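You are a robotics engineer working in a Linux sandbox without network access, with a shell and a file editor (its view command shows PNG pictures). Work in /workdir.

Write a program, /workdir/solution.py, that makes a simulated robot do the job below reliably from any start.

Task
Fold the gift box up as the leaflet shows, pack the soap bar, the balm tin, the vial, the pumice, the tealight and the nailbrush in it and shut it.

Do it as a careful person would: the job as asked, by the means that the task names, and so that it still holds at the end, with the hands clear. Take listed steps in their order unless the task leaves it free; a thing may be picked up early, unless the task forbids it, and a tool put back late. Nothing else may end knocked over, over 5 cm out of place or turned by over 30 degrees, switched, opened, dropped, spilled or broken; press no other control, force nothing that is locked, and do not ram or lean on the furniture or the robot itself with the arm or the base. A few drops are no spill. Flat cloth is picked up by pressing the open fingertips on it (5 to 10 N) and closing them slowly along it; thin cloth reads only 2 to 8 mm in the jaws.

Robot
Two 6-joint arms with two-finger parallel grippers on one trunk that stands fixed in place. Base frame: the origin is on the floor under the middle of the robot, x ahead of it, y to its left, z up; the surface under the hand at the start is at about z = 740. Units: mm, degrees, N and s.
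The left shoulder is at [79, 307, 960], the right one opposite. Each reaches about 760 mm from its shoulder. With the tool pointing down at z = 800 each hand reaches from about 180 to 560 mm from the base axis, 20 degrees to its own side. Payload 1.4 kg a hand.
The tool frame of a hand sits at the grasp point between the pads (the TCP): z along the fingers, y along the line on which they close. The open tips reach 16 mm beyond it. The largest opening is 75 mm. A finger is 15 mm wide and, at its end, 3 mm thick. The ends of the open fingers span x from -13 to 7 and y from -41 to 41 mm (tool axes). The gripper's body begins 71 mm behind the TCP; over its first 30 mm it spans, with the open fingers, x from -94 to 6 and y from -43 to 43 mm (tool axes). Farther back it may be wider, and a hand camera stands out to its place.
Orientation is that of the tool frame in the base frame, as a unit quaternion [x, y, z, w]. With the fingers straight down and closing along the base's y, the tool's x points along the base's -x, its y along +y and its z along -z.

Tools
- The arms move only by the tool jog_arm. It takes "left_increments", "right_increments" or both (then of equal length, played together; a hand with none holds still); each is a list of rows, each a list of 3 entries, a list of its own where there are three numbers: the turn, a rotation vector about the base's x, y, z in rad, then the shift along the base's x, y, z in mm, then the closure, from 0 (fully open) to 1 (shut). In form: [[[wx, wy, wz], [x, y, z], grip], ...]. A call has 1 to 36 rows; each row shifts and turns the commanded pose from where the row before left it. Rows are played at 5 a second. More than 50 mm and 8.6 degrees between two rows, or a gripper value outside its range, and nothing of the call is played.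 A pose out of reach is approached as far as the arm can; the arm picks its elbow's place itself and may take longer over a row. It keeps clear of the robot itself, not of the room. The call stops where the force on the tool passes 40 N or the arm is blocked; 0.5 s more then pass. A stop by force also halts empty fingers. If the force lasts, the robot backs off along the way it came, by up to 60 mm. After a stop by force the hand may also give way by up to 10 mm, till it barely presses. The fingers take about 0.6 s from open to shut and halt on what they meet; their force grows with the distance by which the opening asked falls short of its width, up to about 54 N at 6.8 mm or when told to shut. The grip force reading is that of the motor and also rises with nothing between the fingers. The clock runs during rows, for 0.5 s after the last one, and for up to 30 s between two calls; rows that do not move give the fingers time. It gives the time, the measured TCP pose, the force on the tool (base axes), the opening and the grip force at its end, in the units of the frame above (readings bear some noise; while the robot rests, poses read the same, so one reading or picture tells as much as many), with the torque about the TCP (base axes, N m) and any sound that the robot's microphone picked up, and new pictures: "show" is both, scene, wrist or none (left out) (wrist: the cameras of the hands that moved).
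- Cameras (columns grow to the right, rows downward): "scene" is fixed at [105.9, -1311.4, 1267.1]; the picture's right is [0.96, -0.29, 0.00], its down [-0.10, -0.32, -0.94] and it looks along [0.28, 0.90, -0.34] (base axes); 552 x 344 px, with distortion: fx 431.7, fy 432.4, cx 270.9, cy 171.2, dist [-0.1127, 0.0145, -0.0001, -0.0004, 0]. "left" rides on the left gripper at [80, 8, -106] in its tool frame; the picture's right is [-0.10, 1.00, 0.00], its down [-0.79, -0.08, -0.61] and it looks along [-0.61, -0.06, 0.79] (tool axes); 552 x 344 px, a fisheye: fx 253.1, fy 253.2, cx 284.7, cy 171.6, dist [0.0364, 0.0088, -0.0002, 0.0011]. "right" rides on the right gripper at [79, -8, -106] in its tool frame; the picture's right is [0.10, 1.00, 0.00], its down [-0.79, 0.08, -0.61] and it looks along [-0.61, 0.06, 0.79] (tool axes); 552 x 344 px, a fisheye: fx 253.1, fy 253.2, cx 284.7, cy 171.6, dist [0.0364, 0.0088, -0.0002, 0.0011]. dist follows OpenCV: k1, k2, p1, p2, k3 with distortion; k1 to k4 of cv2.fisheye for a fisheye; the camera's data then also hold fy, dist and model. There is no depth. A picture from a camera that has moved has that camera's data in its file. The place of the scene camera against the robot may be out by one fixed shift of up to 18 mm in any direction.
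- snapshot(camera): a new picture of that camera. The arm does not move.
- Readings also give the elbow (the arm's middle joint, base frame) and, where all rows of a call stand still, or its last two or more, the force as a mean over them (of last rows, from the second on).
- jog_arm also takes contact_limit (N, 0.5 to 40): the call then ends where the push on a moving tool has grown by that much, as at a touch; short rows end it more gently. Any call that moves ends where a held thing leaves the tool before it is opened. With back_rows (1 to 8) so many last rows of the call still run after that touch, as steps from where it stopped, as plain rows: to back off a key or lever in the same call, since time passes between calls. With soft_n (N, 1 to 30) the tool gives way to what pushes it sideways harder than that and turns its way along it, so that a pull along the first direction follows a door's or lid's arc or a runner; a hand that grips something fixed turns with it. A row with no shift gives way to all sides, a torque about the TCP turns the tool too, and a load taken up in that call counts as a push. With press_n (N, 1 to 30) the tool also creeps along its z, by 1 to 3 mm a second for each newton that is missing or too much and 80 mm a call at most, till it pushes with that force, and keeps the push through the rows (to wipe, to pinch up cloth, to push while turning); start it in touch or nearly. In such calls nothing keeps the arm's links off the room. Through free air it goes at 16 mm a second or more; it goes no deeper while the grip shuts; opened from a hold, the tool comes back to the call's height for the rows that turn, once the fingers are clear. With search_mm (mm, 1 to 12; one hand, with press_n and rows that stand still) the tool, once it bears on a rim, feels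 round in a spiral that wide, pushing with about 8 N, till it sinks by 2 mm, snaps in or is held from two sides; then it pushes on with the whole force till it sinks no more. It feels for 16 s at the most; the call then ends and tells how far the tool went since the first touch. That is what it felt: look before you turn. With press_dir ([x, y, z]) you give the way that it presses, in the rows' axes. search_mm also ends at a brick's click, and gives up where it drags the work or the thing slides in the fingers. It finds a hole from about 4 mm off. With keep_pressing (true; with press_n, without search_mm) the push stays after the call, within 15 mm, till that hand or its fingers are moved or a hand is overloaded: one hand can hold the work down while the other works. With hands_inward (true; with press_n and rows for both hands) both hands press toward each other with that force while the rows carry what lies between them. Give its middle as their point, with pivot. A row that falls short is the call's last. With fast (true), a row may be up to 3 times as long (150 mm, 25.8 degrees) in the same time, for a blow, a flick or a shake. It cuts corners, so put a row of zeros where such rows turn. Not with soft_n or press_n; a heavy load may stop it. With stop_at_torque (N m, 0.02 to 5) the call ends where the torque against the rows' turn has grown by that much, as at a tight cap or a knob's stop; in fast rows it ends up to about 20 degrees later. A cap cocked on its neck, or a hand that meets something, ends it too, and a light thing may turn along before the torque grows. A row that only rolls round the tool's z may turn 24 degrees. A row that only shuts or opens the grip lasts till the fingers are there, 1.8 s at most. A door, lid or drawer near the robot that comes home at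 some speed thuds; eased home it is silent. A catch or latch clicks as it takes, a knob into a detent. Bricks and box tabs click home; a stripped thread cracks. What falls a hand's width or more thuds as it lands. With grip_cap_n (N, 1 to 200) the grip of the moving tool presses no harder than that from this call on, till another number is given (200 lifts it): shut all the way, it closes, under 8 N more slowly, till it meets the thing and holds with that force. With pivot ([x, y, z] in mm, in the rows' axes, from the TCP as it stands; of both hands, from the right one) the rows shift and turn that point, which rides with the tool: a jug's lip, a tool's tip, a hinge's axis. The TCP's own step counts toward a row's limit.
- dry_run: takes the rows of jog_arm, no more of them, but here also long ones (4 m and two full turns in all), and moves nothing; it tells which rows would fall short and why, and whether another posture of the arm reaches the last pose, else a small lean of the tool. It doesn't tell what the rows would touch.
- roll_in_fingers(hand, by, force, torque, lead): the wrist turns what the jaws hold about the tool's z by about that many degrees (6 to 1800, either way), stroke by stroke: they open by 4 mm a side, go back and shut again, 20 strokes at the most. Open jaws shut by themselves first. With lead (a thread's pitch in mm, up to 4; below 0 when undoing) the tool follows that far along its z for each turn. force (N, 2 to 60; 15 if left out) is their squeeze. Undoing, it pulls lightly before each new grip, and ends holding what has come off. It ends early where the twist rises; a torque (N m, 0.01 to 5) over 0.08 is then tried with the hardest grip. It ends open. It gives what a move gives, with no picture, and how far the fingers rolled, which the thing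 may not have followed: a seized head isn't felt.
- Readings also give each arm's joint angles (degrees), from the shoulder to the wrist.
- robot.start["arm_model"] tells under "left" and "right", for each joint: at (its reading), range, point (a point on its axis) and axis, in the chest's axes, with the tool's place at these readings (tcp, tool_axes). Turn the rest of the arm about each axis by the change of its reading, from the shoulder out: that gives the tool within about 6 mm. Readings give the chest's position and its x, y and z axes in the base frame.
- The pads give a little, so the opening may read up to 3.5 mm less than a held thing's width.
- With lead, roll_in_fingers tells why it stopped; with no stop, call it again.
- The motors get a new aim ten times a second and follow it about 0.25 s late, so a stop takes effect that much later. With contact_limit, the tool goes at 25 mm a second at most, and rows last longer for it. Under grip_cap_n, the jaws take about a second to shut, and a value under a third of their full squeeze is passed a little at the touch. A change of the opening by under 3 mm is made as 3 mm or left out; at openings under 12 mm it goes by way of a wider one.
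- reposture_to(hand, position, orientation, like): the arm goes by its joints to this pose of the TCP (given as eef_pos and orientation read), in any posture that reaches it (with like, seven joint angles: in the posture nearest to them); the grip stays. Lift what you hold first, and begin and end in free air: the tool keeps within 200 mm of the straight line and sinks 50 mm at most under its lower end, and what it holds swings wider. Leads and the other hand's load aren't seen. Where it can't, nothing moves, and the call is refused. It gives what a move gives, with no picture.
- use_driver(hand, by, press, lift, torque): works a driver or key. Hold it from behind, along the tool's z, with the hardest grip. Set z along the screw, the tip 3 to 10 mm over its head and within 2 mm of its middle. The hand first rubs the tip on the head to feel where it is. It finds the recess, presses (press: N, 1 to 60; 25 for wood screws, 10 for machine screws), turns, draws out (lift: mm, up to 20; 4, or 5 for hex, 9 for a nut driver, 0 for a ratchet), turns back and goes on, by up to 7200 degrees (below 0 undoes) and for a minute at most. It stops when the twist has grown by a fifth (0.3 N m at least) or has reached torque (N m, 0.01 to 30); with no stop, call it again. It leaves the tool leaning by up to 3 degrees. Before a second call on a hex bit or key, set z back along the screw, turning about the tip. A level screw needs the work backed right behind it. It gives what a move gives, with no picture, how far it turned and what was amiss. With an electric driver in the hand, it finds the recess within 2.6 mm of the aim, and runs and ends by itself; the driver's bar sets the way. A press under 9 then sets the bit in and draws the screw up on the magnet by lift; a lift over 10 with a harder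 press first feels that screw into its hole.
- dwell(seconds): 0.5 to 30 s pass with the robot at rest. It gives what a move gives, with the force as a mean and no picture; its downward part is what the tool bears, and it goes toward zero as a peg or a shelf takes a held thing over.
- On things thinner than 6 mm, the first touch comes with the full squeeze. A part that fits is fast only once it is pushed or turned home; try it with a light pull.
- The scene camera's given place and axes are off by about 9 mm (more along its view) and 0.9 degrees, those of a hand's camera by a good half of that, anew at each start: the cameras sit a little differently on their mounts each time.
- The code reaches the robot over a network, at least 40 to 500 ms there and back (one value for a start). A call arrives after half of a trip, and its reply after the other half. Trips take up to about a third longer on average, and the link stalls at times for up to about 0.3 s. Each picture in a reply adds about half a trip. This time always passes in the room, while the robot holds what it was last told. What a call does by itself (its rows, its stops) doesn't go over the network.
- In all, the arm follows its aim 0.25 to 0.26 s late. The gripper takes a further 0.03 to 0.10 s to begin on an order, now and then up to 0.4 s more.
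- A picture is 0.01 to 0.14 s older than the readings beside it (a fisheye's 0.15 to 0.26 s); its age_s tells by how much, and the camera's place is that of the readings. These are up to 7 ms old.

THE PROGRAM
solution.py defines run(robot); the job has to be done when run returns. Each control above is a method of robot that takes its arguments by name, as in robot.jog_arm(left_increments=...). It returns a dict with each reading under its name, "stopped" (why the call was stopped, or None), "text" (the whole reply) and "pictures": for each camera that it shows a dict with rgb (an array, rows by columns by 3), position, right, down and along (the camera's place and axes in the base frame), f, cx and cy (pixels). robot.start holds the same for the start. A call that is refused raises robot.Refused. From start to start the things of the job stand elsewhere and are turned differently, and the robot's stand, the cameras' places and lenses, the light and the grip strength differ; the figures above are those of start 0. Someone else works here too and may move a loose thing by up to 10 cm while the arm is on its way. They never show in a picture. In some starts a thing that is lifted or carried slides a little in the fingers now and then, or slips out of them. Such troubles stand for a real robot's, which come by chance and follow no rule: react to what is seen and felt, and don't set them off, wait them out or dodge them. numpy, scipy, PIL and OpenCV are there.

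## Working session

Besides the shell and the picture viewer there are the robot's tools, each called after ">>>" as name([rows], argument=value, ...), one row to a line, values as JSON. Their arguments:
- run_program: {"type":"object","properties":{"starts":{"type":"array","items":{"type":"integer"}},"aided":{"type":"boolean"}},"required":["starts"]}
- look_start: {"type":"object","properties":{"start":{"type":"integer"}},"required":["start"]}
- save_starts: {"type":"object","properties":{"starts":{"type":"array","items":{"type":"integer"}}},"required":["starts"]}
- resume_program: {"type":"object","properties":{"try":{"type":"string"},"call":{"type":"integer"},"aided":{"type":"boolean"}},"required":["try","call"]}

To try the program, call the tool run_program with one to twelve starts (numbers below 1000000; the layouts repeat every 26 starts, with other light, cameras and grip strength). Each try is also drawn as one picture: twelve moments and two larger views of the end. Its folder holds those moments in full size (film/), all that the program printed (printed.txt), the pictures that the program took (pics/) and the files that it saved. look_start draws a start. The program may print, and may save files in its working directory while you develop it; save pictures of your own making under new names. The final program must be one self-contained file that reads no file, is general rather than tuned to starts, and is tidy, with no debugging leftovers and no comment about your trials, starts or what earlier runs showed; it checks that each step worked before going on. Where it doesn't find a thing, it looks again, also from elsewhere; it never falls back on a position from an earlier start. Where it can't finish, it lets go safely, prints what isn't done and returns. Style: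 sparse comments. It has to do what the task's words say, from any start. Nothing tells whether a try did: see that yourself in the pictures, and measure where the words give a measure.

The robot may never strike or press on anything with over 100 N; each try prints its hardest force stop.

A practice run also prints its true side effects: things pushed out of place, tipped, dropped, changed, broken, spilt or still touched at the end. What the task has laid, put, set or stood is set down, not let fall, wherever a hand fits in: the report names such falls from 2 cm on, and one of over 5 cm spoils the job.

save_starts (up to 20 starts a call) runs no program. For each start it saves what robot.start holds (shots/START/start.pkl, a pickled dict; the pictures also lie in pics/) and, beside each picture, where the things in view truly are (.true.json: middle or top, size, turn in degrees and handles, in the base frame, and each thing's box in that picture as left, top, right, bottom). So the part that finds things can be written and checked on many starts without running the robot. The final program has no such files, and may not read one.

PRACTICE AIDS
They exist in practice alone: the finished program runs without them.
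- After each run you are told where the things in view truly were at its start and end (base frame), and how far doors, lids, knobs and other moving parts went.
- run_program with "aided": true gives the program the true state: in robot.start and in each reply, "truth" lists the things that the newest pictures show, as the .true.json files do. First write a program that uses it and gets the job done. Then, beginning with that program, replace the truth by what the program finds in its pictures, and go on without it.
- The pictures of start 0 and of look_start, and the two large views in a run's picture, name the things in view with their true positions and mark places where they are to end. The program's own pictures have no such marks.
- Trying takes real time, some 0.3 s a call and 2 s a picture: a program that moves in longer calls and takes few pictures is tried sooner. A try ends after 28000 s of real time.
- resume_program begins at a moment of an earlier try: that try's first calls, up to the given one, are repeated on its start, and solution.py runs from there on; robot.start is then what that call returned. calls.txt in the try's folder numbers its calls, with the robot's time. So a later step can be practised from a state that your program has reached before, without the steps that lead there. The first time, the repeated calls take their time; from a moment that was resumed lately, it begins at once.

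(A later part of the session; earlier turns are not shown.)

```bash
cd /workdir; cat src/e_cell.py src/f_moves.py
```

```text
# ---------------------------------------------------------------- robot and belief

TIP = vec(-0.5, 0, 16)
# A point of the tool at a place in the box frame, with the tool's axes, its closure, its push and the creases' angles then.
Aim = namedtuple("Aim", "at R point grip push shape", defaults=(TIP, None, np.zeros(3), None))
ONE_VIEW = np.diag(np.r_[[0.15] * 3, [0.7] * 3] ** 2)


class Cell:
    """The two arms, and a Gaussian belief about their errors and the box's place."""

    def __init__(self, robot):
        self.robot, self.reply = robot, robot.start
        self.arms = {h: Arm(h, robot.start) for h in HANDS}
        self.left, self.right = self.arms["left"], self.arms["right"]
        for arm in self.arms.values():
            arm.read(robot.start)
        self.box = WORK * (1, 1, 0)
        self.angles = dict(FLAT)
        self.cover = np.diag(np.r_[ARM_SPREAD, ARM_SPREAD, 12, 12, 3] ** 2)
        self.clicks = 0

    def other(self, arm):
        return self.right if arm is self.left else self.left

    def part(self, arm):
        return np.arange(len(ARM_SPREAD)) + (0 if arm is self.left else len(ARM_SPREAD))

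    def to_world(self, p, R=np.eye(3)):
        B = rz(self.box[2])
        return B @ p + vec(*self.box[:2], TABLE), B @ R

    def to_box(self, p, R=np.eye(3), box=None):
        box = self.box if box is None else box
        B = rz(-box[2])
        return B @ (p - vec(*box[:2], TABLE)), B @ R

    def correct(self, index, H, cover, x, after):
        """Take in a fit that moved H @ state (prior covariance cover) by x and left the covariance after."""
        gain = self.cover[:, index] @ H.T @ np.linalg.inv(cover)
        step = gain @ x
        self.cover = self.cover - gain @ (cover - after) @ gain.T
        for arm in self.arms.values():
            arm.errors = arm.errors + step[self.part(arm)]
        self.box = self.box + step[-3:]

    def learn_mount(self, arm, pic):
        fit = fit_fingers(pic, arm)
        if fit:
            index = self.part(arm)[14:]
            cover = self.cover[np.ix_(index, index)]
            H, noise = np.eye(6), np.linalg.inv(fit[1]) + np.diag([0.05] * 3 + [0.3] * 3) ** 2
            K = cover @ np.linalg.inv(cover + noise)
            self.correct(index, H, cover, K @ (fit[0] - arm.errors[14:]), cover - K @ cover)
        return fit is not None

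    @property
    def belief(self):
        return self.box, dict(self.angles), self.cover.copy(), self.left.errors, self.right.errors

    @belief.setter
    def belief(self, belief):
        self.box, angles, cover, self.left.errors, self.right.errors = belief
        self.angles, self.cover = dict(angles), cover.copy()

    def forget_box(self, mm, deg):
        self.cover[-3:], self.cover[:, -3:] = 0, 0
        self.cover[-3:, -3:] = np.diag([mm, mm, deg]) ** 2

    def glimpse_box(self, arm, pic, loose, mm, deg):
        """Bring the box's place and loose creases (name: spread) near to what a hand picture shows."""
        votes, camera = card_votes(pic), arm.camera()
        x0, spread = np.r_[self.box, [self.angles[n] for n in loose]], np.r_[mm, mm, deg, list(loose.values())]

        def score(x):
            mask = silhouette(pic, *self.to_box(*camera, x[:3]), {**self.angles, **dict(zip(loose, x[3:]))})
            return (votes * mask).sum() - 3 * (((x - x0) / spread) ** 2).sum()

        x = max((climb(score, x0 + np.r_[0, 0, 0, k * spread[3:]], spread) for k in ((0, -1, 1) if loose else (0,))), key=lambda r: r[0])[1]
        self.box, self.angles = x[:3], {**self.angles, **dict(zip(loose, x[3:]))}

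    def see_box(self, arm, pic, loose=None):
        """Update the belief from a hand picture; None if the box is not as expected."""
        index = np.r_[self.part(arm), -3, -2, -1]
        x0 = np.r_[arm.errors, self.box]
        eye, axes = self.to_box(*arm.camera())

        def view(x):
            e, A = self.to_box(*arm.camera(x[:-3]), x[-3:])
            return np.r_[spin_of(A @ axes.T), e - eye]

        H = slopes(view, x0)
        cover = H @ self.cover[np.ix_(index, index)] @ H.T + ONE_VIEW
        fit = fit_box(pic, eye, axes, cover, self.angles, loose or {})
        self.last_fit = fit
        if not fit or fit["count"] < 30 or fit["share"] < 0.45 or fit["x"] @ np.linalg.solve(cover, fit["x"]) > 45:
            return None
        self.correct(index, H, cover, fit["x"], fit["cover"])
        self.angles = fit["angles"]
        return fit

    def take(self, reply):
        self.clicks += str(reply.get("heard")).count("click")
        self.reply = reply
        for arm in self.arms.values():
            arm.read(reply)
        return reply

    def command_anew(self, arm):
        """A stop resets the commanded pose to one that the readings do not tell."""
        p, R = arm.sent
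        with suppress(self.robot.Refused):
            self.take(self.robot.reposture_to(hand=arm.name, position=p.tolist(), orientation=Rotation.from_matrix(R).as_quat().tolist(),
                                              like=self.reply[arm.name + "_joint angles"]))

    def play(self, tracks, rest=0, slipping=False, **options):
        """Play joint tracks {arm: [(q, grip, bias), ...]} together, one entry a row; gives the reason for a stop, if any."""
        if self.robot is None:
            for arm, track in tracks.items():
                arm.goal, arm.grip, arm.bias = track[-1] if track else (arm.goal, arm.grip, arm.bias)
                arm.q = arm.goal
            return None
        first, count = 0, max(len(t) for t in tracks.values()) + rest
        while first < count:
            rows, states = {arm: [] for arm in tracks}, []
            for k in range(first, min(count, first + 36)):
                for arm, track in tracks.items():
                    rows[arm].append(arm.row_to(*track[min(k, len(track) - 1)] if track else (arm.goal, arm.grip, arm.bias)))
                states.append([(arm.goal, arm.trim, arm.bias, arm.sent) for arm in self.arms.values()])
            reply = self.take(self.robot.jog_arm(**{arm.name + "_increments": rows[arm] for arm in tracks}, **options))
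            slipped = slipping and re.search(r"row (\d+)[^\n]*held thing left", reply["text"])
            played = int(slipped[1]) if slipped else len(states)
            for arm, state in zip(self.arms.values(), states[played - 1]):
                if slipped:
                    arm.goal, arm.trim, arm.bias, arm.sent = state
                    self.command_anew(arm)
                elif reply["stopped"] or any(key.startswith(arm.name + " hand out of reach") for key in reply):
                    arm.goal, arm.trim, arm.bias, arm.sent = arm.q, np.zeros(6), np.zeros(6), arm.chain(arm.q)[:2]
                    self.command_anew(arm)
            if reply["stopped"] and not slipped:
                return str(reply["stopped"])
            first += played

    def tool_pose(self, aim):
        return self.to_world(aim.at - aim.R @ aim.point, aim.R)

    def joints(self, arm, aim, near=None):
        q, room = arm.solve(*self.tool_pose(aim), near)
        if room < 1:
            raise Trouble(f"the {arm.name} hand cannot reach {aim.at.round()} of the box")
        return q

    def sweep(self, plans, step):
        """Joint tracks along straight lines through each arm's aims, in step with each other."""
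        tracks = {arm: [(arm.goal, arm.grip, arm.bias)] for arm in plans}
        for aims in zip(*plans.values()):
            legs, size = [], 0
            for arm, aim in zip(plans, aims):
                q, grip, bias = tracks[arm][-1]
                p, R = self.to_box(*arm.true_chain(q)[:2])
                wide = 0 if aim.grip is None else aim.grip - grip
                point = aim.point + (0, 37.5 * wide * np.sign(aim.point[1]), 0)
                p, w = p + R @ point, spin_of(aim.R @ R.T)
                lead = arm.strain(self.joints(arm, aim, q), aim.point, rz(self.box[2]) @ aim.push) - bias
                size = max(size, np.linalg.norm(aim.at - p) / step, np.linalg.norm(w) / min(6.0, step), np.abs(lead).max() / 1.5)
                legs.append((arm, aim, p, R, point, w, grip, wide, bias, lead))
            for arm, aim, p, R, point, w, grip, wide, bias, lead in legs:
                for t in np.linspace(0, 1, int(size) + 2)[1:]:
                    between = Aim(p + t * (aim.at - p), spin(t * w) @ R, point + t * (aim.point - point))
                    tracks[arm].append((self.joints(arm, between, tracks[arm][-1][0]), grip + t * wide, bias + t * lead))
        return {arm: track[1:] for arm, track in tracks.items()}

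    def settle(self, *arms, within=1.2):
        """Work off what the soft joints leave between goal and reading."""
        for _ in range(3):
            off = [a for a in arms if np.linalg.norm(a.chain(a.q)[0] - a.chain(a.goal)[0]) > within]
            if not off:
                break
            for arm in off:
                arm.trim = np.clip(arm.trim + 0.9 * (arm.goal - arm.q), -2, 2)
            self.play({arm: [] for arm in off}, rest=1)


# ---------------------------------------------------------------- keeping clear


def make_hand():
    """Balls that cover a hand: place in the tool frame, radius, and the finger that carries each (or 0)."""
    balls = []
    for s in (1, -1):
        for h, t in ((2, 3.2), (14, 5.5), (28, 8.3), (42, 13.5), (56, 19), (68, 24)):
            balls += [(7 - t / 2, s * t / 2, 16 - h, t / 2, s), (-h / 2, s * t / 3, 16 - h, 1 + t / 3, s),
                      (-5 - h, s * t / 4, 16 - h, 1 + t / 3, s)]
        balls.append((-87, s * 21, -56, 8, s))
    balls += [(x, s * y, z, 9, 0) for x, y, z in ((-85, 35, -76), (-58, 36, -75), (-32, 37, -73), (-4, 34, -69), (-44, 25, -112)) for s in (1, -1)]
    balls += [(x, 0, z, r, 0) for x, z, r in ((-88, -72, 9), (-88, -107, 9), (-2, -75, 9), (-2, -112, 9), (-44, -95, 22), (-43, -130, 22),
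                                              (32, -120, 9), (60, -126, 9), (80, -110, 10), (92, -121, 13))]
    return np.array(balls, float)


HAND = make_hand()
FINGERS = int(np.count_nonzero(HAND[:, 4]))
# Balls over the forearm and the two links of the wrist, each in its own frame.
LINKS = (vec((0, 27, -243, 80), (0, 12, -150, 32), (0, 25, -105, 34), (0, 16, -50, 40), (0, -3, 0, 48)),
         vec((0, -49, 70, 27), (0, -77, 56, 28), *[(s * x, y, z, r) for x, y, z, r in ((20, -25, 4, 27), (21, -72, 85, 11), (11, -91, 82, 15)) for s in (1, -1)]),
         vec((17, 0, 0, 29), (-22, 0, -15, 27), (-44, 0, 8, 30)))
LINK_RADII = np.concatenate(LINKS)[:, 3]
# Something to stay above: middle, heading, half sizes and top.
Block = namedtuple("Block", "at turn half top")
TRUNK = Block(vec(-145, 0), 0, vec(300, 420), 850)
SHOULDERS = [Block(vec(60, y), 0, vec(45, 45), 1020) for y in (-300, 300)]
PARKED = vec(-12, 0, 90, 75, 90, 0)
UP = vec(0, 0, 1)
SHUT = 1.0


def tool(yaw, lean_u=0.0, lean_v=0.0):
    """Tool axes: the fingers' slanted edge faces yaw, and the hand leans toward +u and +v by so many degrees."""
    return spin(vec(-lean_v, lean_u, 0)) @ rz(yaw) @ DOWN


def beyond(block, xy):
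    """How far places lie outside a block."""
    X = np.abs((xy - block.at) @ rz(block.turn)[:2, :2]) - block.half
    return np.linalg.norm(np.maximum(X, 0), axis=-1) + np.minimum(X.max(-1), 0)


def gap_to_blocks(balls, blocks):
    gap = np.inf
    for block in blocks:
        out, over = beyond(block, balls[:, :2]), balls[:, 2] - block.top
        gap = min(gap, (np.hypot(np.maximum(out, 0), np.maximum(over, 0)) + np.minimum(np.maximum(out, over), 0) - balls[:, 3]).min())
    return gap


def closure(width):
    return 1 - width / 75


def low_corner(R, y=0.0):
    """The lowest point of a fingertip's end."""
    return vec(-0.5 - 7 * np.clip(R[2, 0] / 0.1, -1, 1), y, 16)


def make_skin():
    """Points on the four long edges of the shut fingers, from the middle of their tip."""
    h = np.arange(0, 71, 2.0)
    thick = np.interp(h, (0, 30, 40, 71), (3, 8.3, 12.8, 25.6))
    return np.concatenate([np.c_[x, s * thick, -h] for s in (1, -1) for x in (7.5 + 0 * h, -7.5 - h)])


FINGER_SKIN = make_skin()


def by_cost(*ranges):
    """All combinations of (values, best, cost per unit), the cheapest first."""
    grid = np.array(np.meshgrid(*[r[0] for r in ranges], indexing="ij"), float).reshape(len(ranges), -1).T
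    cost = sum(((grid[:, k] - best) * weight) ** 2 for k, (_, best, weight) in enumerate(ranges))
    return grid[np.argsort(cost, kind="stable")]


def arm_points(hand, p, R, at, axes):
    yaw = axes[4] * np.sign(axes[4] @ (at[4] - at[3]))
    frames = (at[3], axes[3], unit(at[3] - at[2])), (at[3], axes[3], yaw), (at[4], yaw, R[:, 2])
    return np.concatenate([p + hand @ R.T] + [o + link[:, :3] @ (x, skew(z) @ x, z) for link, (o, x, z) in zip(LINKS, frames)])


def gap_between(a, b):
    """Between two arms' balls; the robot itself keeps a margin free, going by its readings."""
    reach = a[:, None, 3] + b[None, :, 3]
    return min((cdist(a[:, :3], b[:, :3]) - reach).min(), (cdist(a[:, 4:], b[:, 4:]) - reach).min() - 3)


def paces(a, b):
    """The distance between two sets of joint angles, in steps of about a centimetre."""
    return np.abs((b - a) / (1.5, 1.5, 2, 3, 4, 6)).max(-1)


def grow_path(arm, goal, clear):
    """Grow two random trees of joint angles toward each other."""
    random, trees = np.random.default_rng(0), [[[arm.goal]], [[goal]]]

    def extend(tree, q):
        branch = tree[int(np.argmin(paces(np.array([b[-1] for b in tree]), q)))]
        q = branch[-1] + (q - branch[-1]) * min(1, 5 / (paces(branch[-1], q) + 1e-9))
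        if arm.room(q) > 0 and clear(branch[-1], q):
            tree.append(branch + [q])
            return True

    for k in range(900):
        near, far = trees[k % 2], trees[1 - k % 2]
        if extend(near, near[random.integers(len(near))][-1] + random.normal(size=6) * (12, 12, 16, 24, 24, 36)):
            while extend(far, near[-1][-1]):
                if paces(far[-1][-1], near[-1][-1]) < 1e-3:
                    rough, path = trees[0][-1] + trees[1][-1][-2::-1], [arm.goal]
                    while len(rough) > 1:
                        rough = rough[next(n for n in range(len(rough) - 1, 0, -1) if n == 1 or clear(rough[0], rough[n])):]
                        path.append(rough[0])
                    return path


class Mover(Cell):
    """Chooses poses that are in reach and clear, and travels between them."""

    def __init__(self, robot):
        super().__init__(robot)
        self.blocks = {"trunk": TRUNK}
        self.holder = self.held = self.pressing = None
        self.room, self.margin, self.upset = np.inf, 0, False
        # The options that the step at hand has taken so far.
        self.taken = []

    def rehearse(self, step, box):
        """The least room that a step would have with the box at a place; nothing moves."""
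        twin = copy(self)
        twin.arms = {name: copy(arm) for name, arm in self.arms.items()}
        twin.left, twin.right = twin.arms.values()
        twin.robot, twin.holder, twin.box, twin.angles, twin.room = None, None, box, dict(self.angles), np.inf
        for arm in twin.arms.values():
            arm.goal, arm.q, arm.exit = PARKED, PARKED, []
        try:
            step(twin)
        except Trouble:
            return -np.inf
        return twin.room

    def need(self, arm, room):
        self.room = min(self.room, room)
        if room < 2:
            raise Trouble(f"the {arm.name} hand has no room for its next move")

    def expect(self, arm, low, high, what):
        if self.robot and not low <= arm.width <= high:
            raise Trouble(f"the {arm.name} hand does not feel {what} between its fingers")

    def lag(self, arm, aim):
        """Where the tool has got to, from its aim."""
        p, R = self.to_box(*arm.pose())
        return p + R @ aim.point - aim.at if self.robot else np.zeros(3)

    def balls(self, arm, q=None, grip=None):
        """Balls over hand and forearm: true place, radius, and place as the readings have it."""
        local = HAND[:, :3] + np.outer(HAND[:, 4], (0, 37.5 * (1 - (arm.grip if grip is None else grip)), 0))
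        local, q = np.r_[local, arm.load[:, :3]], arm.goal if q is None else q
        true, read = arm_points(local, *arm.true_chain(q)), arm_points(local, *arm.chain(q))
        return np.c_[true, np.r_[HAND[:, 3], arm.load[:, 3], LINK_RADII], read]

    def bulk(self, arm, grip=None):
        """The balls of an arm at rest, both where it is sent and where it has got to."""
        return np.r_[self.balls(arm, arm.goal, grip), self.balls(arm, arm.q, grip)]

    def gap_to_box(self, balls, angles, skip=()):
        P, gap = (balls[:, :3] - vec(*self.box[:2], TABLE)) @ rz(self.box[2]), np.inf
        for name, (R, t) in fold_frames(angles).items():
            if name not in skip:
                X = (P - t) @ R
                gap = min(gap, (np.hypot(np.maximum(outside(name, X[:, :2]), 0), X[:, 2] - CARD / 2) - balls[:, 3]).min())
        return gap - CARD / 2

    def gap_to_trunk(self, balls):
        return gap_to_blocks(balls[:, [4, 5, 6, 3]], [TRUNK, *SHOULDERS]) - 11.5

    def gap_to_room(self, balls):
        low = (balls[:, 2] - balls[:, 3]).min()
        return min(low - TABLE, gap_to_blocks(balls, [block for block in self.blocks.values() if block.top > low - 30]))

    def fingers(self, aim, grip=None):
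        """The balls over the fingers alone, at an aim."""
        p, R = self.tool_pose(aim)
        local = HAND[:FINGERS, :3] + np.outer(HAND[:FINGERS, 4], (0, 37.5 * (1 - (aim.grip if grip is None else grip)), 0))
        return np.c_[p + local @ R.T, HAND[:FINGERS, 3]]

    def rate(self, arm, aims, avoid=None, shapes=None, least=-np.inf):
        """The least room along aims (mm, or like amounts), and the balls that the arm sweeps."""
        q, grip, room, swept = None, arm.grip, np.inf if aims else -np.inf, []
        for aim in aims:
            q, free = arm.solve(*self.tool_pose(aim), q)
            room = min(room, 2.5 * free)
            if room < least:
                break
            grip = grip if aim.grip is None else aim.grip
            balls = self.balls(arm, q, grip)
            lead = arm.strain(q, aim.point, rz(self.box[2]) @ aim.push)
            swept += [balls[9:], self.balls(arm, q + lead, grip)[FINGERS:] if aim.push.any() else balls[-1:]]
            room = min(room, 2.5 * arm.room(q + lead), self.gap_to_room(balls[FINGERS:]), 2 - self.margin + self.gap_to_trunk(np.concatenate(swept[-2:])),
                       self.gap_to_room(balls[:FINGERS][HAND[:FINGERS, 2] < -20]),
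                       *[5 + self.gap_to_box(balls[FINGERS:], shape) for shape in ([aim.shape or self.angles] + (shapes or []))])
            if avoid is not None:
                room = min(room, *[gap_between(b, avoid) - self.margin for b in swept[-2:]])
            if room < least:
                break
        return room, np.concatenate(swept or [np.zeros((0, 7))])

    def fitting(self, arm, options, make, enough=14, **limits):
        """(room, option, swept balls): first those with room enough, in their order, then the tight ones and those tried twice."""
        tight = []
        for option in options:
            room, swept = self.rate(arm, make(*option), least=2, **limits)
            if self.taken.count((arm.name, *option)) > 1:
                room = min(room, max(2, min(room, enough) - 5))
            if room >= enough:
                yield room, option, swept
            elif room >= 2:
                tight.append((room, option, swept))
        yield from sorted(tight, key=lambda t: -t[0])

    def choose(self, arm, options, make, **limits):
        room, option, _ = next(self.fitting(arm, options, make, **limits), (0, None, None))
        self.need(arm, room)
        self.taken = self.taken + [(arm.name, *option)]
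        return option

    def way(self, arm, goal, grip):
        """Joint angles to pass through on a clear way to the goal, or None."""
        if self.robot is None:
            return [goal]
        others, known = self.bulk(self.other(arm)), {}

        def gap(q):
            balls = self.balls(arm, q, min(grip, arm.grip) if paces(q, arm.goal) < min(10, paces(q, goal)) else grip)
            return vec(self.gap_to_room(balls), self.gap_to_box(balls, self.angles), gap_between(balls, others), self.gap_to_trunk(balls))

        ends = [(q, np.maximum(g - (3, 3, np.clip(g[2] - 2, 0.2, 1), 2), (-30, -30, -6, -3))) for q in (arm.goal, goal) for g in [gap(q)]]

        def free(q):
            need = np.min([least + max(0, paces(q, end) - 4) * vec(1, 1, 0.5, 0.3) for end, least in ends] + [(14, 14, 14, 5)], axis=0)
            return (gap(q) > need).all()

        def clear(a, b):
            key = a.tobytes() + b.tobytes()
            if key not in known:
                count = int(paces(a, b)) + 1
                known[key] = all(free(a + (b - a) * k / count) for k in sorted(range(1, count + 1), key=lambda k: k * 7 % count))
            return known[key]

        def asides(q):
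            shifts = [vec(-out, -up, -fold, 0, 0, 0) for out in (0, 20, 45) for up, fold in ((0, 0), (8, 0), (18, 0), (30, -10))]
            return [np.clip(q + d, arm.low + 2, arm.high - 2) for d in shifts]

        paths = sorted(([arm.goal, a, b, goal] for a in asides(arm.goal) for b in asides(goal)),
                       key=lambda path: sum(map(paces, path, path[1:])))
        path = next((p for p in paths if clear(p[0], p[1]) and clear(p[2], p[3]) and clear(p[1], p[2])), None)
        path = path or grow_path(arm, goal, clear)
        return path and path[1:]

    def travel(self, arm, goal, grip=None, alone=False, **options):
        """Go through free air to joint angles or an aim, sending the other arm aside if need be."""
        self.leave(arm)
        if isinstance(goal, Aim):
            goal, grip = self.joints(arm, goal), goal.grip
        grip, other = arm.grip if grip is None else grip, self.other(arm)
        if not alone and not other.exit and gap_between(self.balls(arm, goal, grip), self.bulk(other)) < 20:
            self.park(other)
        path = self.way(arm, goal, grip)
        if path is None and not alone:
            self.park(other)
            path = self.way(arm, goal, grip)
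        if path is None:
            raise Trouble(f"the {arm.name} hand finds no clear way")
        track, q0 = [], arm.goal
        for q in path:
            poses = [arm.chain(q0 + t * (q - q0))[:2] for t in np.linspace(0, 1, 7)]
            size = max(max(np.linalg.norm(b[0] - a[0]) / 40, np.linalg.norm(spin_of(b[1] @ a[1].T)) / 7.5)
                       for a, b in zip(poses, poses[1:]))
            count = int(np.ceil(6 * size - 1e-6))
            track += [(q0 + (q - q0) * k / count, grip, np.zeros(6)) for k in range(1, count + 1)]
            q0 = q
        self.run({arm: track or [(goal, grip, np.zeros(6))]}, **{"rest": 1, **options})

    def park(self, arm):
        if arm.exit or paces(arm.goal, PARKED) > 2:
            self.travel(arm, PARKED, alone=True)

    def run(self, tracks, **options):
        """Play tracks that must not be stopped."""
        stopped = self.play(tracks, **options)
        ends = {arm: track[-1:] for arm, track in tracks.items() if track}
        if not stopped and 0 < max([0] + [paces(arm.goal, end[0][0]) for arm, end in ends.items()]) < 3:
            stopped = self.play(ends, **{**options, "rest": 2})
        if stopped:
            raise Trouble("a move was stopped: " + stopped)
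        for arm, end in ends.items():
            if paces(arm.goal, end[0][0]) > 0.7:
                self.margin += 4
                raise Trouble(f"the {arm.name} hand fell short of where it was sent")

    def move(self, arm, aims, step=12.0, **options):
        self.together({arm: aims}, step, **options)

    def together(self, plans, step=12.0, **options):
        self.run(self.sweep(plans, step), **options)

    def insist(self, arm, aims, step, **options):
        """Move through aims although card slides between the pads."""
        for aim in aims:
            stopped = self.play(self.sweep({arm: [aim]}, step), slipping=True, **options)
            if stopped:
                raise Trouble("a move was stopped: " + stopped)

    def leave(self, *arms):
        """Let go of the box."""
        plans = {arm: arm.exit for arm in arms if arm.exit}
        for arm in plans:
            arm.exit, self.holder = [], None if arm is self.holder else self.holder
        if len({len(aims) for aims in plans.values()}) > 1:
            groups = [{arm: aims} for arm, aims in plans.items()]
        else:
            groups = [plans] if plans else []
        for group in groups:
            self.together({arm: aims[:-1] for arm, aims in group.items()}, rest=2)
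            self.together({arm: aims[-1:] for arm, aims in group.items()}, 14)

    def wait(self, seconds):
        if self.robot:
            self.take(self.robot.dwell(seconds=seconds))

    def back_off(self):
        """After trouble: loosen the grips and draw both hands up and away from whatever they touch."""
        self.holder, self.upset = None, True
        for arm in self.arms.values():
            p, R = self.to_box(*arm.true_chain(arm.goal)[:2])
            grip = min(arm.grip, max(0, closure(arm.width + 16))) if arm.width > 0.8 else arm.grip
            arm.exit, arm.hold, arm.load = [], None, arm.load[:0]
            away = unit(UP - R[:, 2])
            for shift in 0 * away, 30 * away, 75 * away + (0, 25 * arm.side, 0):
                if self.gap_to_box(self.balls(arm), self.angles) < 25 or p[2] < 170:
                    try:
                        self.play(self.sweep({arm: [Aim(p + shift, R, np.zeros(3), grip)]}, 8), rest=2, grip_cap_n=200)
                    except Trouble:
                        break

    def hold_aims(self, arm, force, u, v, yaw, lean_u, lean_v):
        R = tool(arm.side * yaw, lean_u, arm.side * lean_v)
        at, tip = vec(u, v, CARD), low_corner(R)
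        return [Aim(at + (0, 0, 62), R, tip, 1.0), Aim(at + (0, 0, 9), R, tip), Aim(at, R, tip, push=vec(0, 0, -3)),
                Aim(at, R, tip, push=vec(0, 0, -force))]

    def prepare(self, arm, options, make, places, force):
        """Bring a hand to the start of its best option while the other presses the box's floor down at one of the places."""
        other, best = self.other(arm), (0, None, None)
        leans = by_cost((range(-80, 81, 20), -20, 0.4), (range(-45, 16, 15), -10, 1), (range(0, 41, 10), 20, 1),
                        (range(len(places)), 0, 15))
        holds = [(*places[int(k)], *o) for *o, k in leans[:200]]
        if self.holder is other and self.held[:2] in places:
            holds.insert(0, self.held)

        def pressing(*hold):
            down = self.hold_aims(other, force, *hold)
            fingers = self.fingers(down[-1], SHUT)
            return down[::-3] if min(self.gap_to_box(fingers, shape, ("floor",)) for shape in shapes) > 6 else []

        for room, option, swept in islice(self.fitting(arm, options, make), 8):
            shapes = [aim.shape for aim in make(*option) if aim.shape] + [self.angles]
            free, hold, _ = next(self.fitting(other, holds, pressing, 10, avoid=swept, shapes=shapes), (0, None, None))
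            best = max(best, (min(room, free), option, hold), key=lambda b: b[0])
            if best[0] >= 10:
                break
        self.note(arm, best)
        room, option, hold = best
        self.need(arm, room)
        self.taken = self.taken + [(arm.name, *option), (other.name, *hold)]
        if self.holder is not other or hold is not self.held:
            self.leave(other)
        self.travel(arm, make(*option)[0])
        down = self.hold_aims(other, force, *hold)
        if self.holder is None:
            self.travel(other, down[0], alone=True)
            self.move(other, down[1:2], 16)
        self.move(other, down[3 if self.holder else 2:], 5, rest=1)
        self.holder, self.held, self.pressing = other, hold, down[-1]
        other.exit = [down[2], down[1], down[0]._replace(grip=None)]
        return option

    def note(self, arm, best):
        pass
```

```bash
cd /workdir; cat src/i_pack.py src/j_job.py src/z_run.py
```

```text
# ---------------------------------------------------------------- packing

# The things go in two behind each other, in three files across the box.
FILES = {56: ("vial", "balm tin"), 0: ("soap bar", "pumice"), -56: ("nailbrush", "tealight")}
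LOAD = vec(*[(x, 0, 8, 20) for x in (-16, 0, 16)])


def around(thing, at, heading, lean, tilt, width):
    """The fingers either side of a thing that rests at a place, their slanted edge facing the heading."""
    R = rz(heading) @ ry(-lean) @ rx(tilt) @ DOWN
    deep = 2 + 7 * cos(lean) + 7.5 * abs(sin(lean)) + thing.wide / 2 * abs(sin(tilt))
    return Aim(at, R, TIP - (0, 0, 7) - deep * R[2], closure(min(75, width)))


class Packer(Folder):
    def __init__(self, robot):
        super().__init__(robot)
        self.packed = {}
        # Where a thing was out of sight from just above it; if it lies there still, the lid is in the way.
        self.hidden_at = np.zeros(3)

    def slots(self, name):
        """The free places for a thing in the box."""
        v, pair = next((v, pair) for v, pair in FILES.items() if name in pair)
        long, mate = THINGS[name].long, pair[1 - pair.index(name)]
        gap = (134 - long - THINGS[mate].long) / 3
        rows = [vec(-64 + gap + long / 2, v, CARD), vec(70 - gap - long / 2, v, CARD)]
        if mate in self.packed:
            return [max(rows, key=lambda slot: abs(slot[0] - self.packed[mate][0]))]
        return rows[::-1]

    def finger_room(self, aim, name):
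        fingers = self.fingers(aim)
        others = [block for key, block in self.blocks.items() if key != name and block.top > BOARD_TOP]
        return min(gap_to_blocks(fingers, others), self.gap_to_box(fingers, self.angles, ("floor",)))

    def plan_carry(self, arm, name, goals, ways):
        """Aims to take a thing across (way 0) or along (90) and to set it down at a goal (place, headings), with the room they have."""
        thing, spot = THINGS[name], self.spots[name]
        at, turn = self.to_box(spot.at)[0], spot.turn - self.box[2]
        headings = [turn + way + flip for way in ways for flip in (0, 180)] if thing.long > thing.wide else range(-150, 181, 30)
        best = 2, None, None

        def room(aim, lift):
            return min(self.finger_room(aim, name) + 4, self.rate(arm, [aim, raised(aim, lift)], least=2)[0])

        for lean, tilt in by_cost(((0, 10, 20, 30, 40), 14, 1), ((-8, 0, 8), 0, 3)):
            takes = [around(thing, at, h, lean, tilt, 24 + (thing.wide if abs(sin(h - turn)) < 0.5 else thing.long)) for h in headings]
            take_room, take = max(((min(16, room(aim, 80)), aim) for aim in takes), key=lambda r: r[0])
            if take_room <= best[0]:
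                continue
            width = 75 * (1 - take.grip) - 16
            for change in (0, -8, 8):
                puts = [around(thing, place, h, lean + change, tilt, width)._replace(point=take.point) for place, turns in goals for h in turns]
                put_room, put = max(((min(12, room(aim, 85)), aim) for aim in puts), key=lambda r: r[0])
                best = max(best, (min(take_room, put_room) - abs(change) / 4, take, put), key=lambda b: b[0])
            if best[0] >= 8:
                break
        return best

    def carry(self, arm, name, take, put):
        thing, width = THINGS[name], 75 * (1 - put.grip) - 8
        self.travel(arm, raised(take, 70))
        before = self.spots[name]
        if name not in self.spot_things(arm, self.photograph(arm), before.at, 60):
            hidden, self.hidden_at = np.linalg.norm(before.at - self.hidden_at) < 12, before.at
            if not hidden:
                return
        shift = rz(-self.box[2]) @ (self.spots[name].at - before.at)
        if np.linalg.norm(shift) > 15 or thing.long > thing.wide and abs(wrap(self.spots[name].turn - before.turn, 180)) > 10:
            return
        take = take._replace(at=take.at + shift)
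        self.move(arm, [raised(take, 28)], 14, rest=1)
        self.settle(arm)
        self.move(arm, [take], 6, rest=1)
        self.tell("around " + name, arm, take.point)
        self.move(arm, [take._replace(grip=SHUT)], rest=6, grip_cap_n=14)
        self.tell("gripped", arm, take.point)
        self.expect(arm, width - 7, width + 4, "the " + name)
        del self.blocks[name]
        try:
            self.move(arm, [raised(take, 60, grip=SHUT)], 12)
            arm.load = LOAD
            self.travel(arm, raised(put, 85, grip=SHUT))
            arm.load = LOAD[:0]
            self.expect(arm, width - 7, width + 4, "the " + name)
            self.move(arm, [raised(put, 30, grip=SHUT)], 10, rest=1)
            self.settle(arm)
            self.insist(arm, [put._replace(grip=SHUT, push=-1.5 * UP)], 5, rest=2)
            self.tell("down", arm, take.point)
        finally:
            p, R = arm.pose()
            self.spots[name] = before._replace(at=vec(*(p + R @ take.point)[:2], TABLE))
        self.move(arm, [put], rest=3, grip_cap_n=200)
        self.move(arm, [raised(put, 28)], 6)
        self.move(arm, [raised(put, 85)], 16)

    def lies_well(self, name):
        """Whether a thing is in the tray and leaves room for the flap and the wings."""
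        thing, spot = THINGS[name], self.spots[name]
        at, R = self.to_box(spot.at, rz(spot.turn))
        half = np.abs(R[:2, :2]) @ (thing.long, thing.wide) / 2 if thing.long > thing.wide else thing.wide / 2
        return (at[:2] - half > (-63, -95)).all() and (at[:2] + half < (76, 95)).all()

    def look_in_box(self, arm):
        self.look(arm, vec(15, 0, 15), {"back": 6, "lid": 6}, 270)
        return self.spot_things(arm, self.shots[-1].pic, self.to_world(np.zeros(3))[0], 100)

    def pack(self, name):
        spot = self.spots[name]
        arm = self.nearest_arm(spot.at)
        self.park(self.other(arm))
        if name not in self.look_for_things(arm, spot.at, 230, 120)[0]:
            self.search([name], spot.at)
            return
        for slot in self.slots(name):
            if self.lies_well(name) and np.linalg.norm((self.to_box(self.spots[name].at)[0] - slot)[:2]) < 15:
                self.packed[name] = slot
                return
        round_one = THINGS[name].long == THINGS[name].wide
        room, take, put = self.plan_carry(arm, name, [(slot, (0, -25, 25) if round_one else (0,)) for slot in self.slots(name)], (0,))
        inside = take is not None
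        if not inside:
            near = [vec(*(board.at + rz(board.turn)[:2, 0] * k), BOARD_TOP) for board in self.boards for k in (-80, -40, 0, 40, 80)]
            near = [p for p in near if all(np.linalg.norm(p - s.at) > 70 for s in self.spots.values())]
            near = sorted(near, key=lambda p: np.linalg.norm(p[:2] - (400, 280 * arm.side)))[:2]
            goals = [(self.to_box(p)[0], heading(p - arm.points[0]) - self.box[2] + vec(0, -30, 30)) for p in near]
            room, take, put = self.plan_carry(arm, name, goals, (0, 90)) if goals else (0, None, None)
        self.note(arm, (room, put and put.at, None))
        self.need(arm, room)
        self.carry(arm, name, take, put)
        if inside and self.in_tray(self.spots[name].at) and name in self.look_in_box(arm) and self.lies_well(name):
            self.packed[name] = put.at


# ---------------------------------------------------------------- the job


class Job(Packer):
    def attempt(self, act):
        """Gives the trouble that an act ran into, if any."""
        try:
            act()
        except Trouble as trouble:
            self.tell("TROUBLE " + str(trouble))
            self.back_off()
            return trouble

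    def repeat(self, act, done, look=None, tries=4):
        """Act and look till the step is done."""
        self.margin, self.taken = 0, []
        for _ in range(tries):
            trouble = self.attempt(act)
            if look and self.attempt(look):
                look()
            if done(trouble):
                return
        raise trouble or Trouble("it did not come out as it should")

    def near_first(self):
        return (1, -1) if self.box[1] > 0 else (-1, 1)

    def look_at_side(self, s):
        side, front, back = (name + TAG[s] for name in ("side", "fear", "bear"))
        self.leave(self.left, self.right)
        fit = self.look(self.arm_at(s), vec(0, s * 30, 0), {side: 6 if self.angles[side] > 78 else 45, front: 10, back: 10}, 300)
        self.angles[front] = self.angles[back] = self.angles[min(front, back, key=fit["spread"].get)]

    def look_at_tray(self, arm=None, **loose):
        arm = arm or self.arm_at(self.near_first()[0])
        self.look(arm, vec(0, 0, 15), {"sideL": 6, "sideR": 6, **loose} if self.angles["front"] < 70 else loose, 300)

    def look_at_lid(self, arm=None, **loose):
        self.leave(self.left, self.right)
        self.look(arm or self.arm_at(self.near_first()[0]), vec(70, 0, 50), {"back": 8, "lid": 8, **loose}, 310)

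    def where_room(self, x, steps, look, enough=7, slack=25):
        step, moved = self.make_room(x, steps, enough, slack)
        if moved:
            look()
        step(self)

    def with_either(self, method):
        return [lambda job, s=s: method(job, job.arm_at(s)) for s in self.near_first()]

    def raise_sides(self):
        self.look(self.right, vec(0, 0, 0), {}, 300)
        for s in (-1, 1):
            self.repeat(partial(self.fold_side, s), lambda failed: self.angles["side" + TAG[s]] > 78, partial(self.look_at_side, s))

    def fold_ears(self):
        def fold(job, s, e):
            job.hold_still(job.arm_at(-s))
            job.fold_ear(s, e, *((154, 94) if e > 0 else (148, 85)))

        for e, x in ((1, 350), (-1, 380)):
            for s in (-1, 1):
                self.repeat(partial(self.where_room, x, [partial(fold, s=s, e=e)], self.look_at_tray, 2, 15), lambda failed: not failed,
                            partial(self.look_at_tray, self.arm_at(s)))

    def hold_still(self, arm):
        if not arm.exit:
            self.hold_sides([arm], by_cost(((0,), 0, 0), ((-25, -10, 5), -10, 1)))

    def bend_front(self):
        self.repeat(partial(self.where_room, 385, [partial(Job.tilt, e=-1)], self.look_at_tray, 7, 10), lambda failed: self.angles["front"] > 16,
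                    partial(self.look_at_tray, front=15))

    def fold_front(self):
        def look():
            self.leave(self.left, self.right)
            self.look_at_tray(front=25)

        self.clicks = 0
        self.repeat(partial(self.where_room, 385, self.with_either(Job.roll_front), partial(self.look_at_tray, front=5)),
                    lambda failed: self.clicks, look)

    def bend_back(self):
        self.repeat(partial(self.where_room, 360, [partial(Job.tilt, e=1)], self.look_at_tray, 7, 40), lambda failed: self.angles["back"] > 9,
                    partial(self.look_at_lid, back=12, lid=3))

    def raise_back(self):
        self.repeat(partial(self.where_room, 340, self.with_either(Job.raise_lid), self.look_at_lid, 6, 10),
                    lambda failed: self.angles["back"] + self.angles["lid"] > 42, partial(self.look_at_lid, back=20))

    def fold_wings(self):
        for s in (-1, 1):
            name = "wing" + TAG[s]
            self.repeat(partial(self.where_room, 340, [partial(Job.fold_wing, s=s)], self.look_at_lid, 5), lambda failed: self.angles[name] > 70,
                        partial(self.look_at_lid, self.arm_at(s), **{name: 25}))

    def fold_flap(self):
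        self.repeat(partial(self.where_room, 340, self.with_either(Job.bend_flap), self.look_at_lid), lambda failed: not failed,
                    partial(self.look_at_lid, flap=20))

    def pack_all(self):
        for name in sorted(THINGS, key=lambda n: (self.spots[n].at[1] > 0, self.spots[n].at[0])):
            self.repeat(partial(self.pack, name), lambda failed: name in self.packed, tries=7)
        self.blocks = {key: block for key, block in self.blocks.items() if key not in THINGS}

    def shut(self):
        def turned():
            return self.angles["back"] + self.angles["lid"]

        def act():
            if self.taken and turned() < 140:
                self.look_at_lid(flap=30)
                if self.angles["flap"] < 55:
                    self.where_room(340, self.with_either(Job.bend_flap), self.look_at_lid)
                    self.look_at_lid(back=20, lid=20, flap=15)
            self.where_room(340, self.with_either(Job.shut_lid), self.look_at_lid, 4)

        self.repeat(act, lambda failed: turned() > 170 and not failed, partial(self.look_at_lid, back=35, lid=35), 5)

    def stand_clear(self):
        for arm in self.arms.values():
            try:
                self.park(arm)
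            except Trouble:
                self.back_off()


STEPS = {
    "find the box and the things": Job.survey, "fold up the sides": Job.raise_sides, "fold in the ears": Job.fold_ears,
    "fold up the front wall": Job.bend_front, "roll the wall over the ears": Job.fold_front,
    "bend the back wall": Job.bend_back, "raise the lid": Job.raise_back, "fold the wings": Job.fold_wings, "fold the flap": Job.fold_flap,
    "pack the things": Job.pack_all, "shut the lid": Job.shut,
}


def run(robot):
    job, left = Job(robot), list(STEPS)
    try:
        for step in STEPS.values():
            step(job)
            left.pop(0)
    except (Trouble, robot.Refused) as trouble:
        print(f"Not done: {', '.join(left)} ({trouble})")
        job.back_off()
    job.stand_clear()
```

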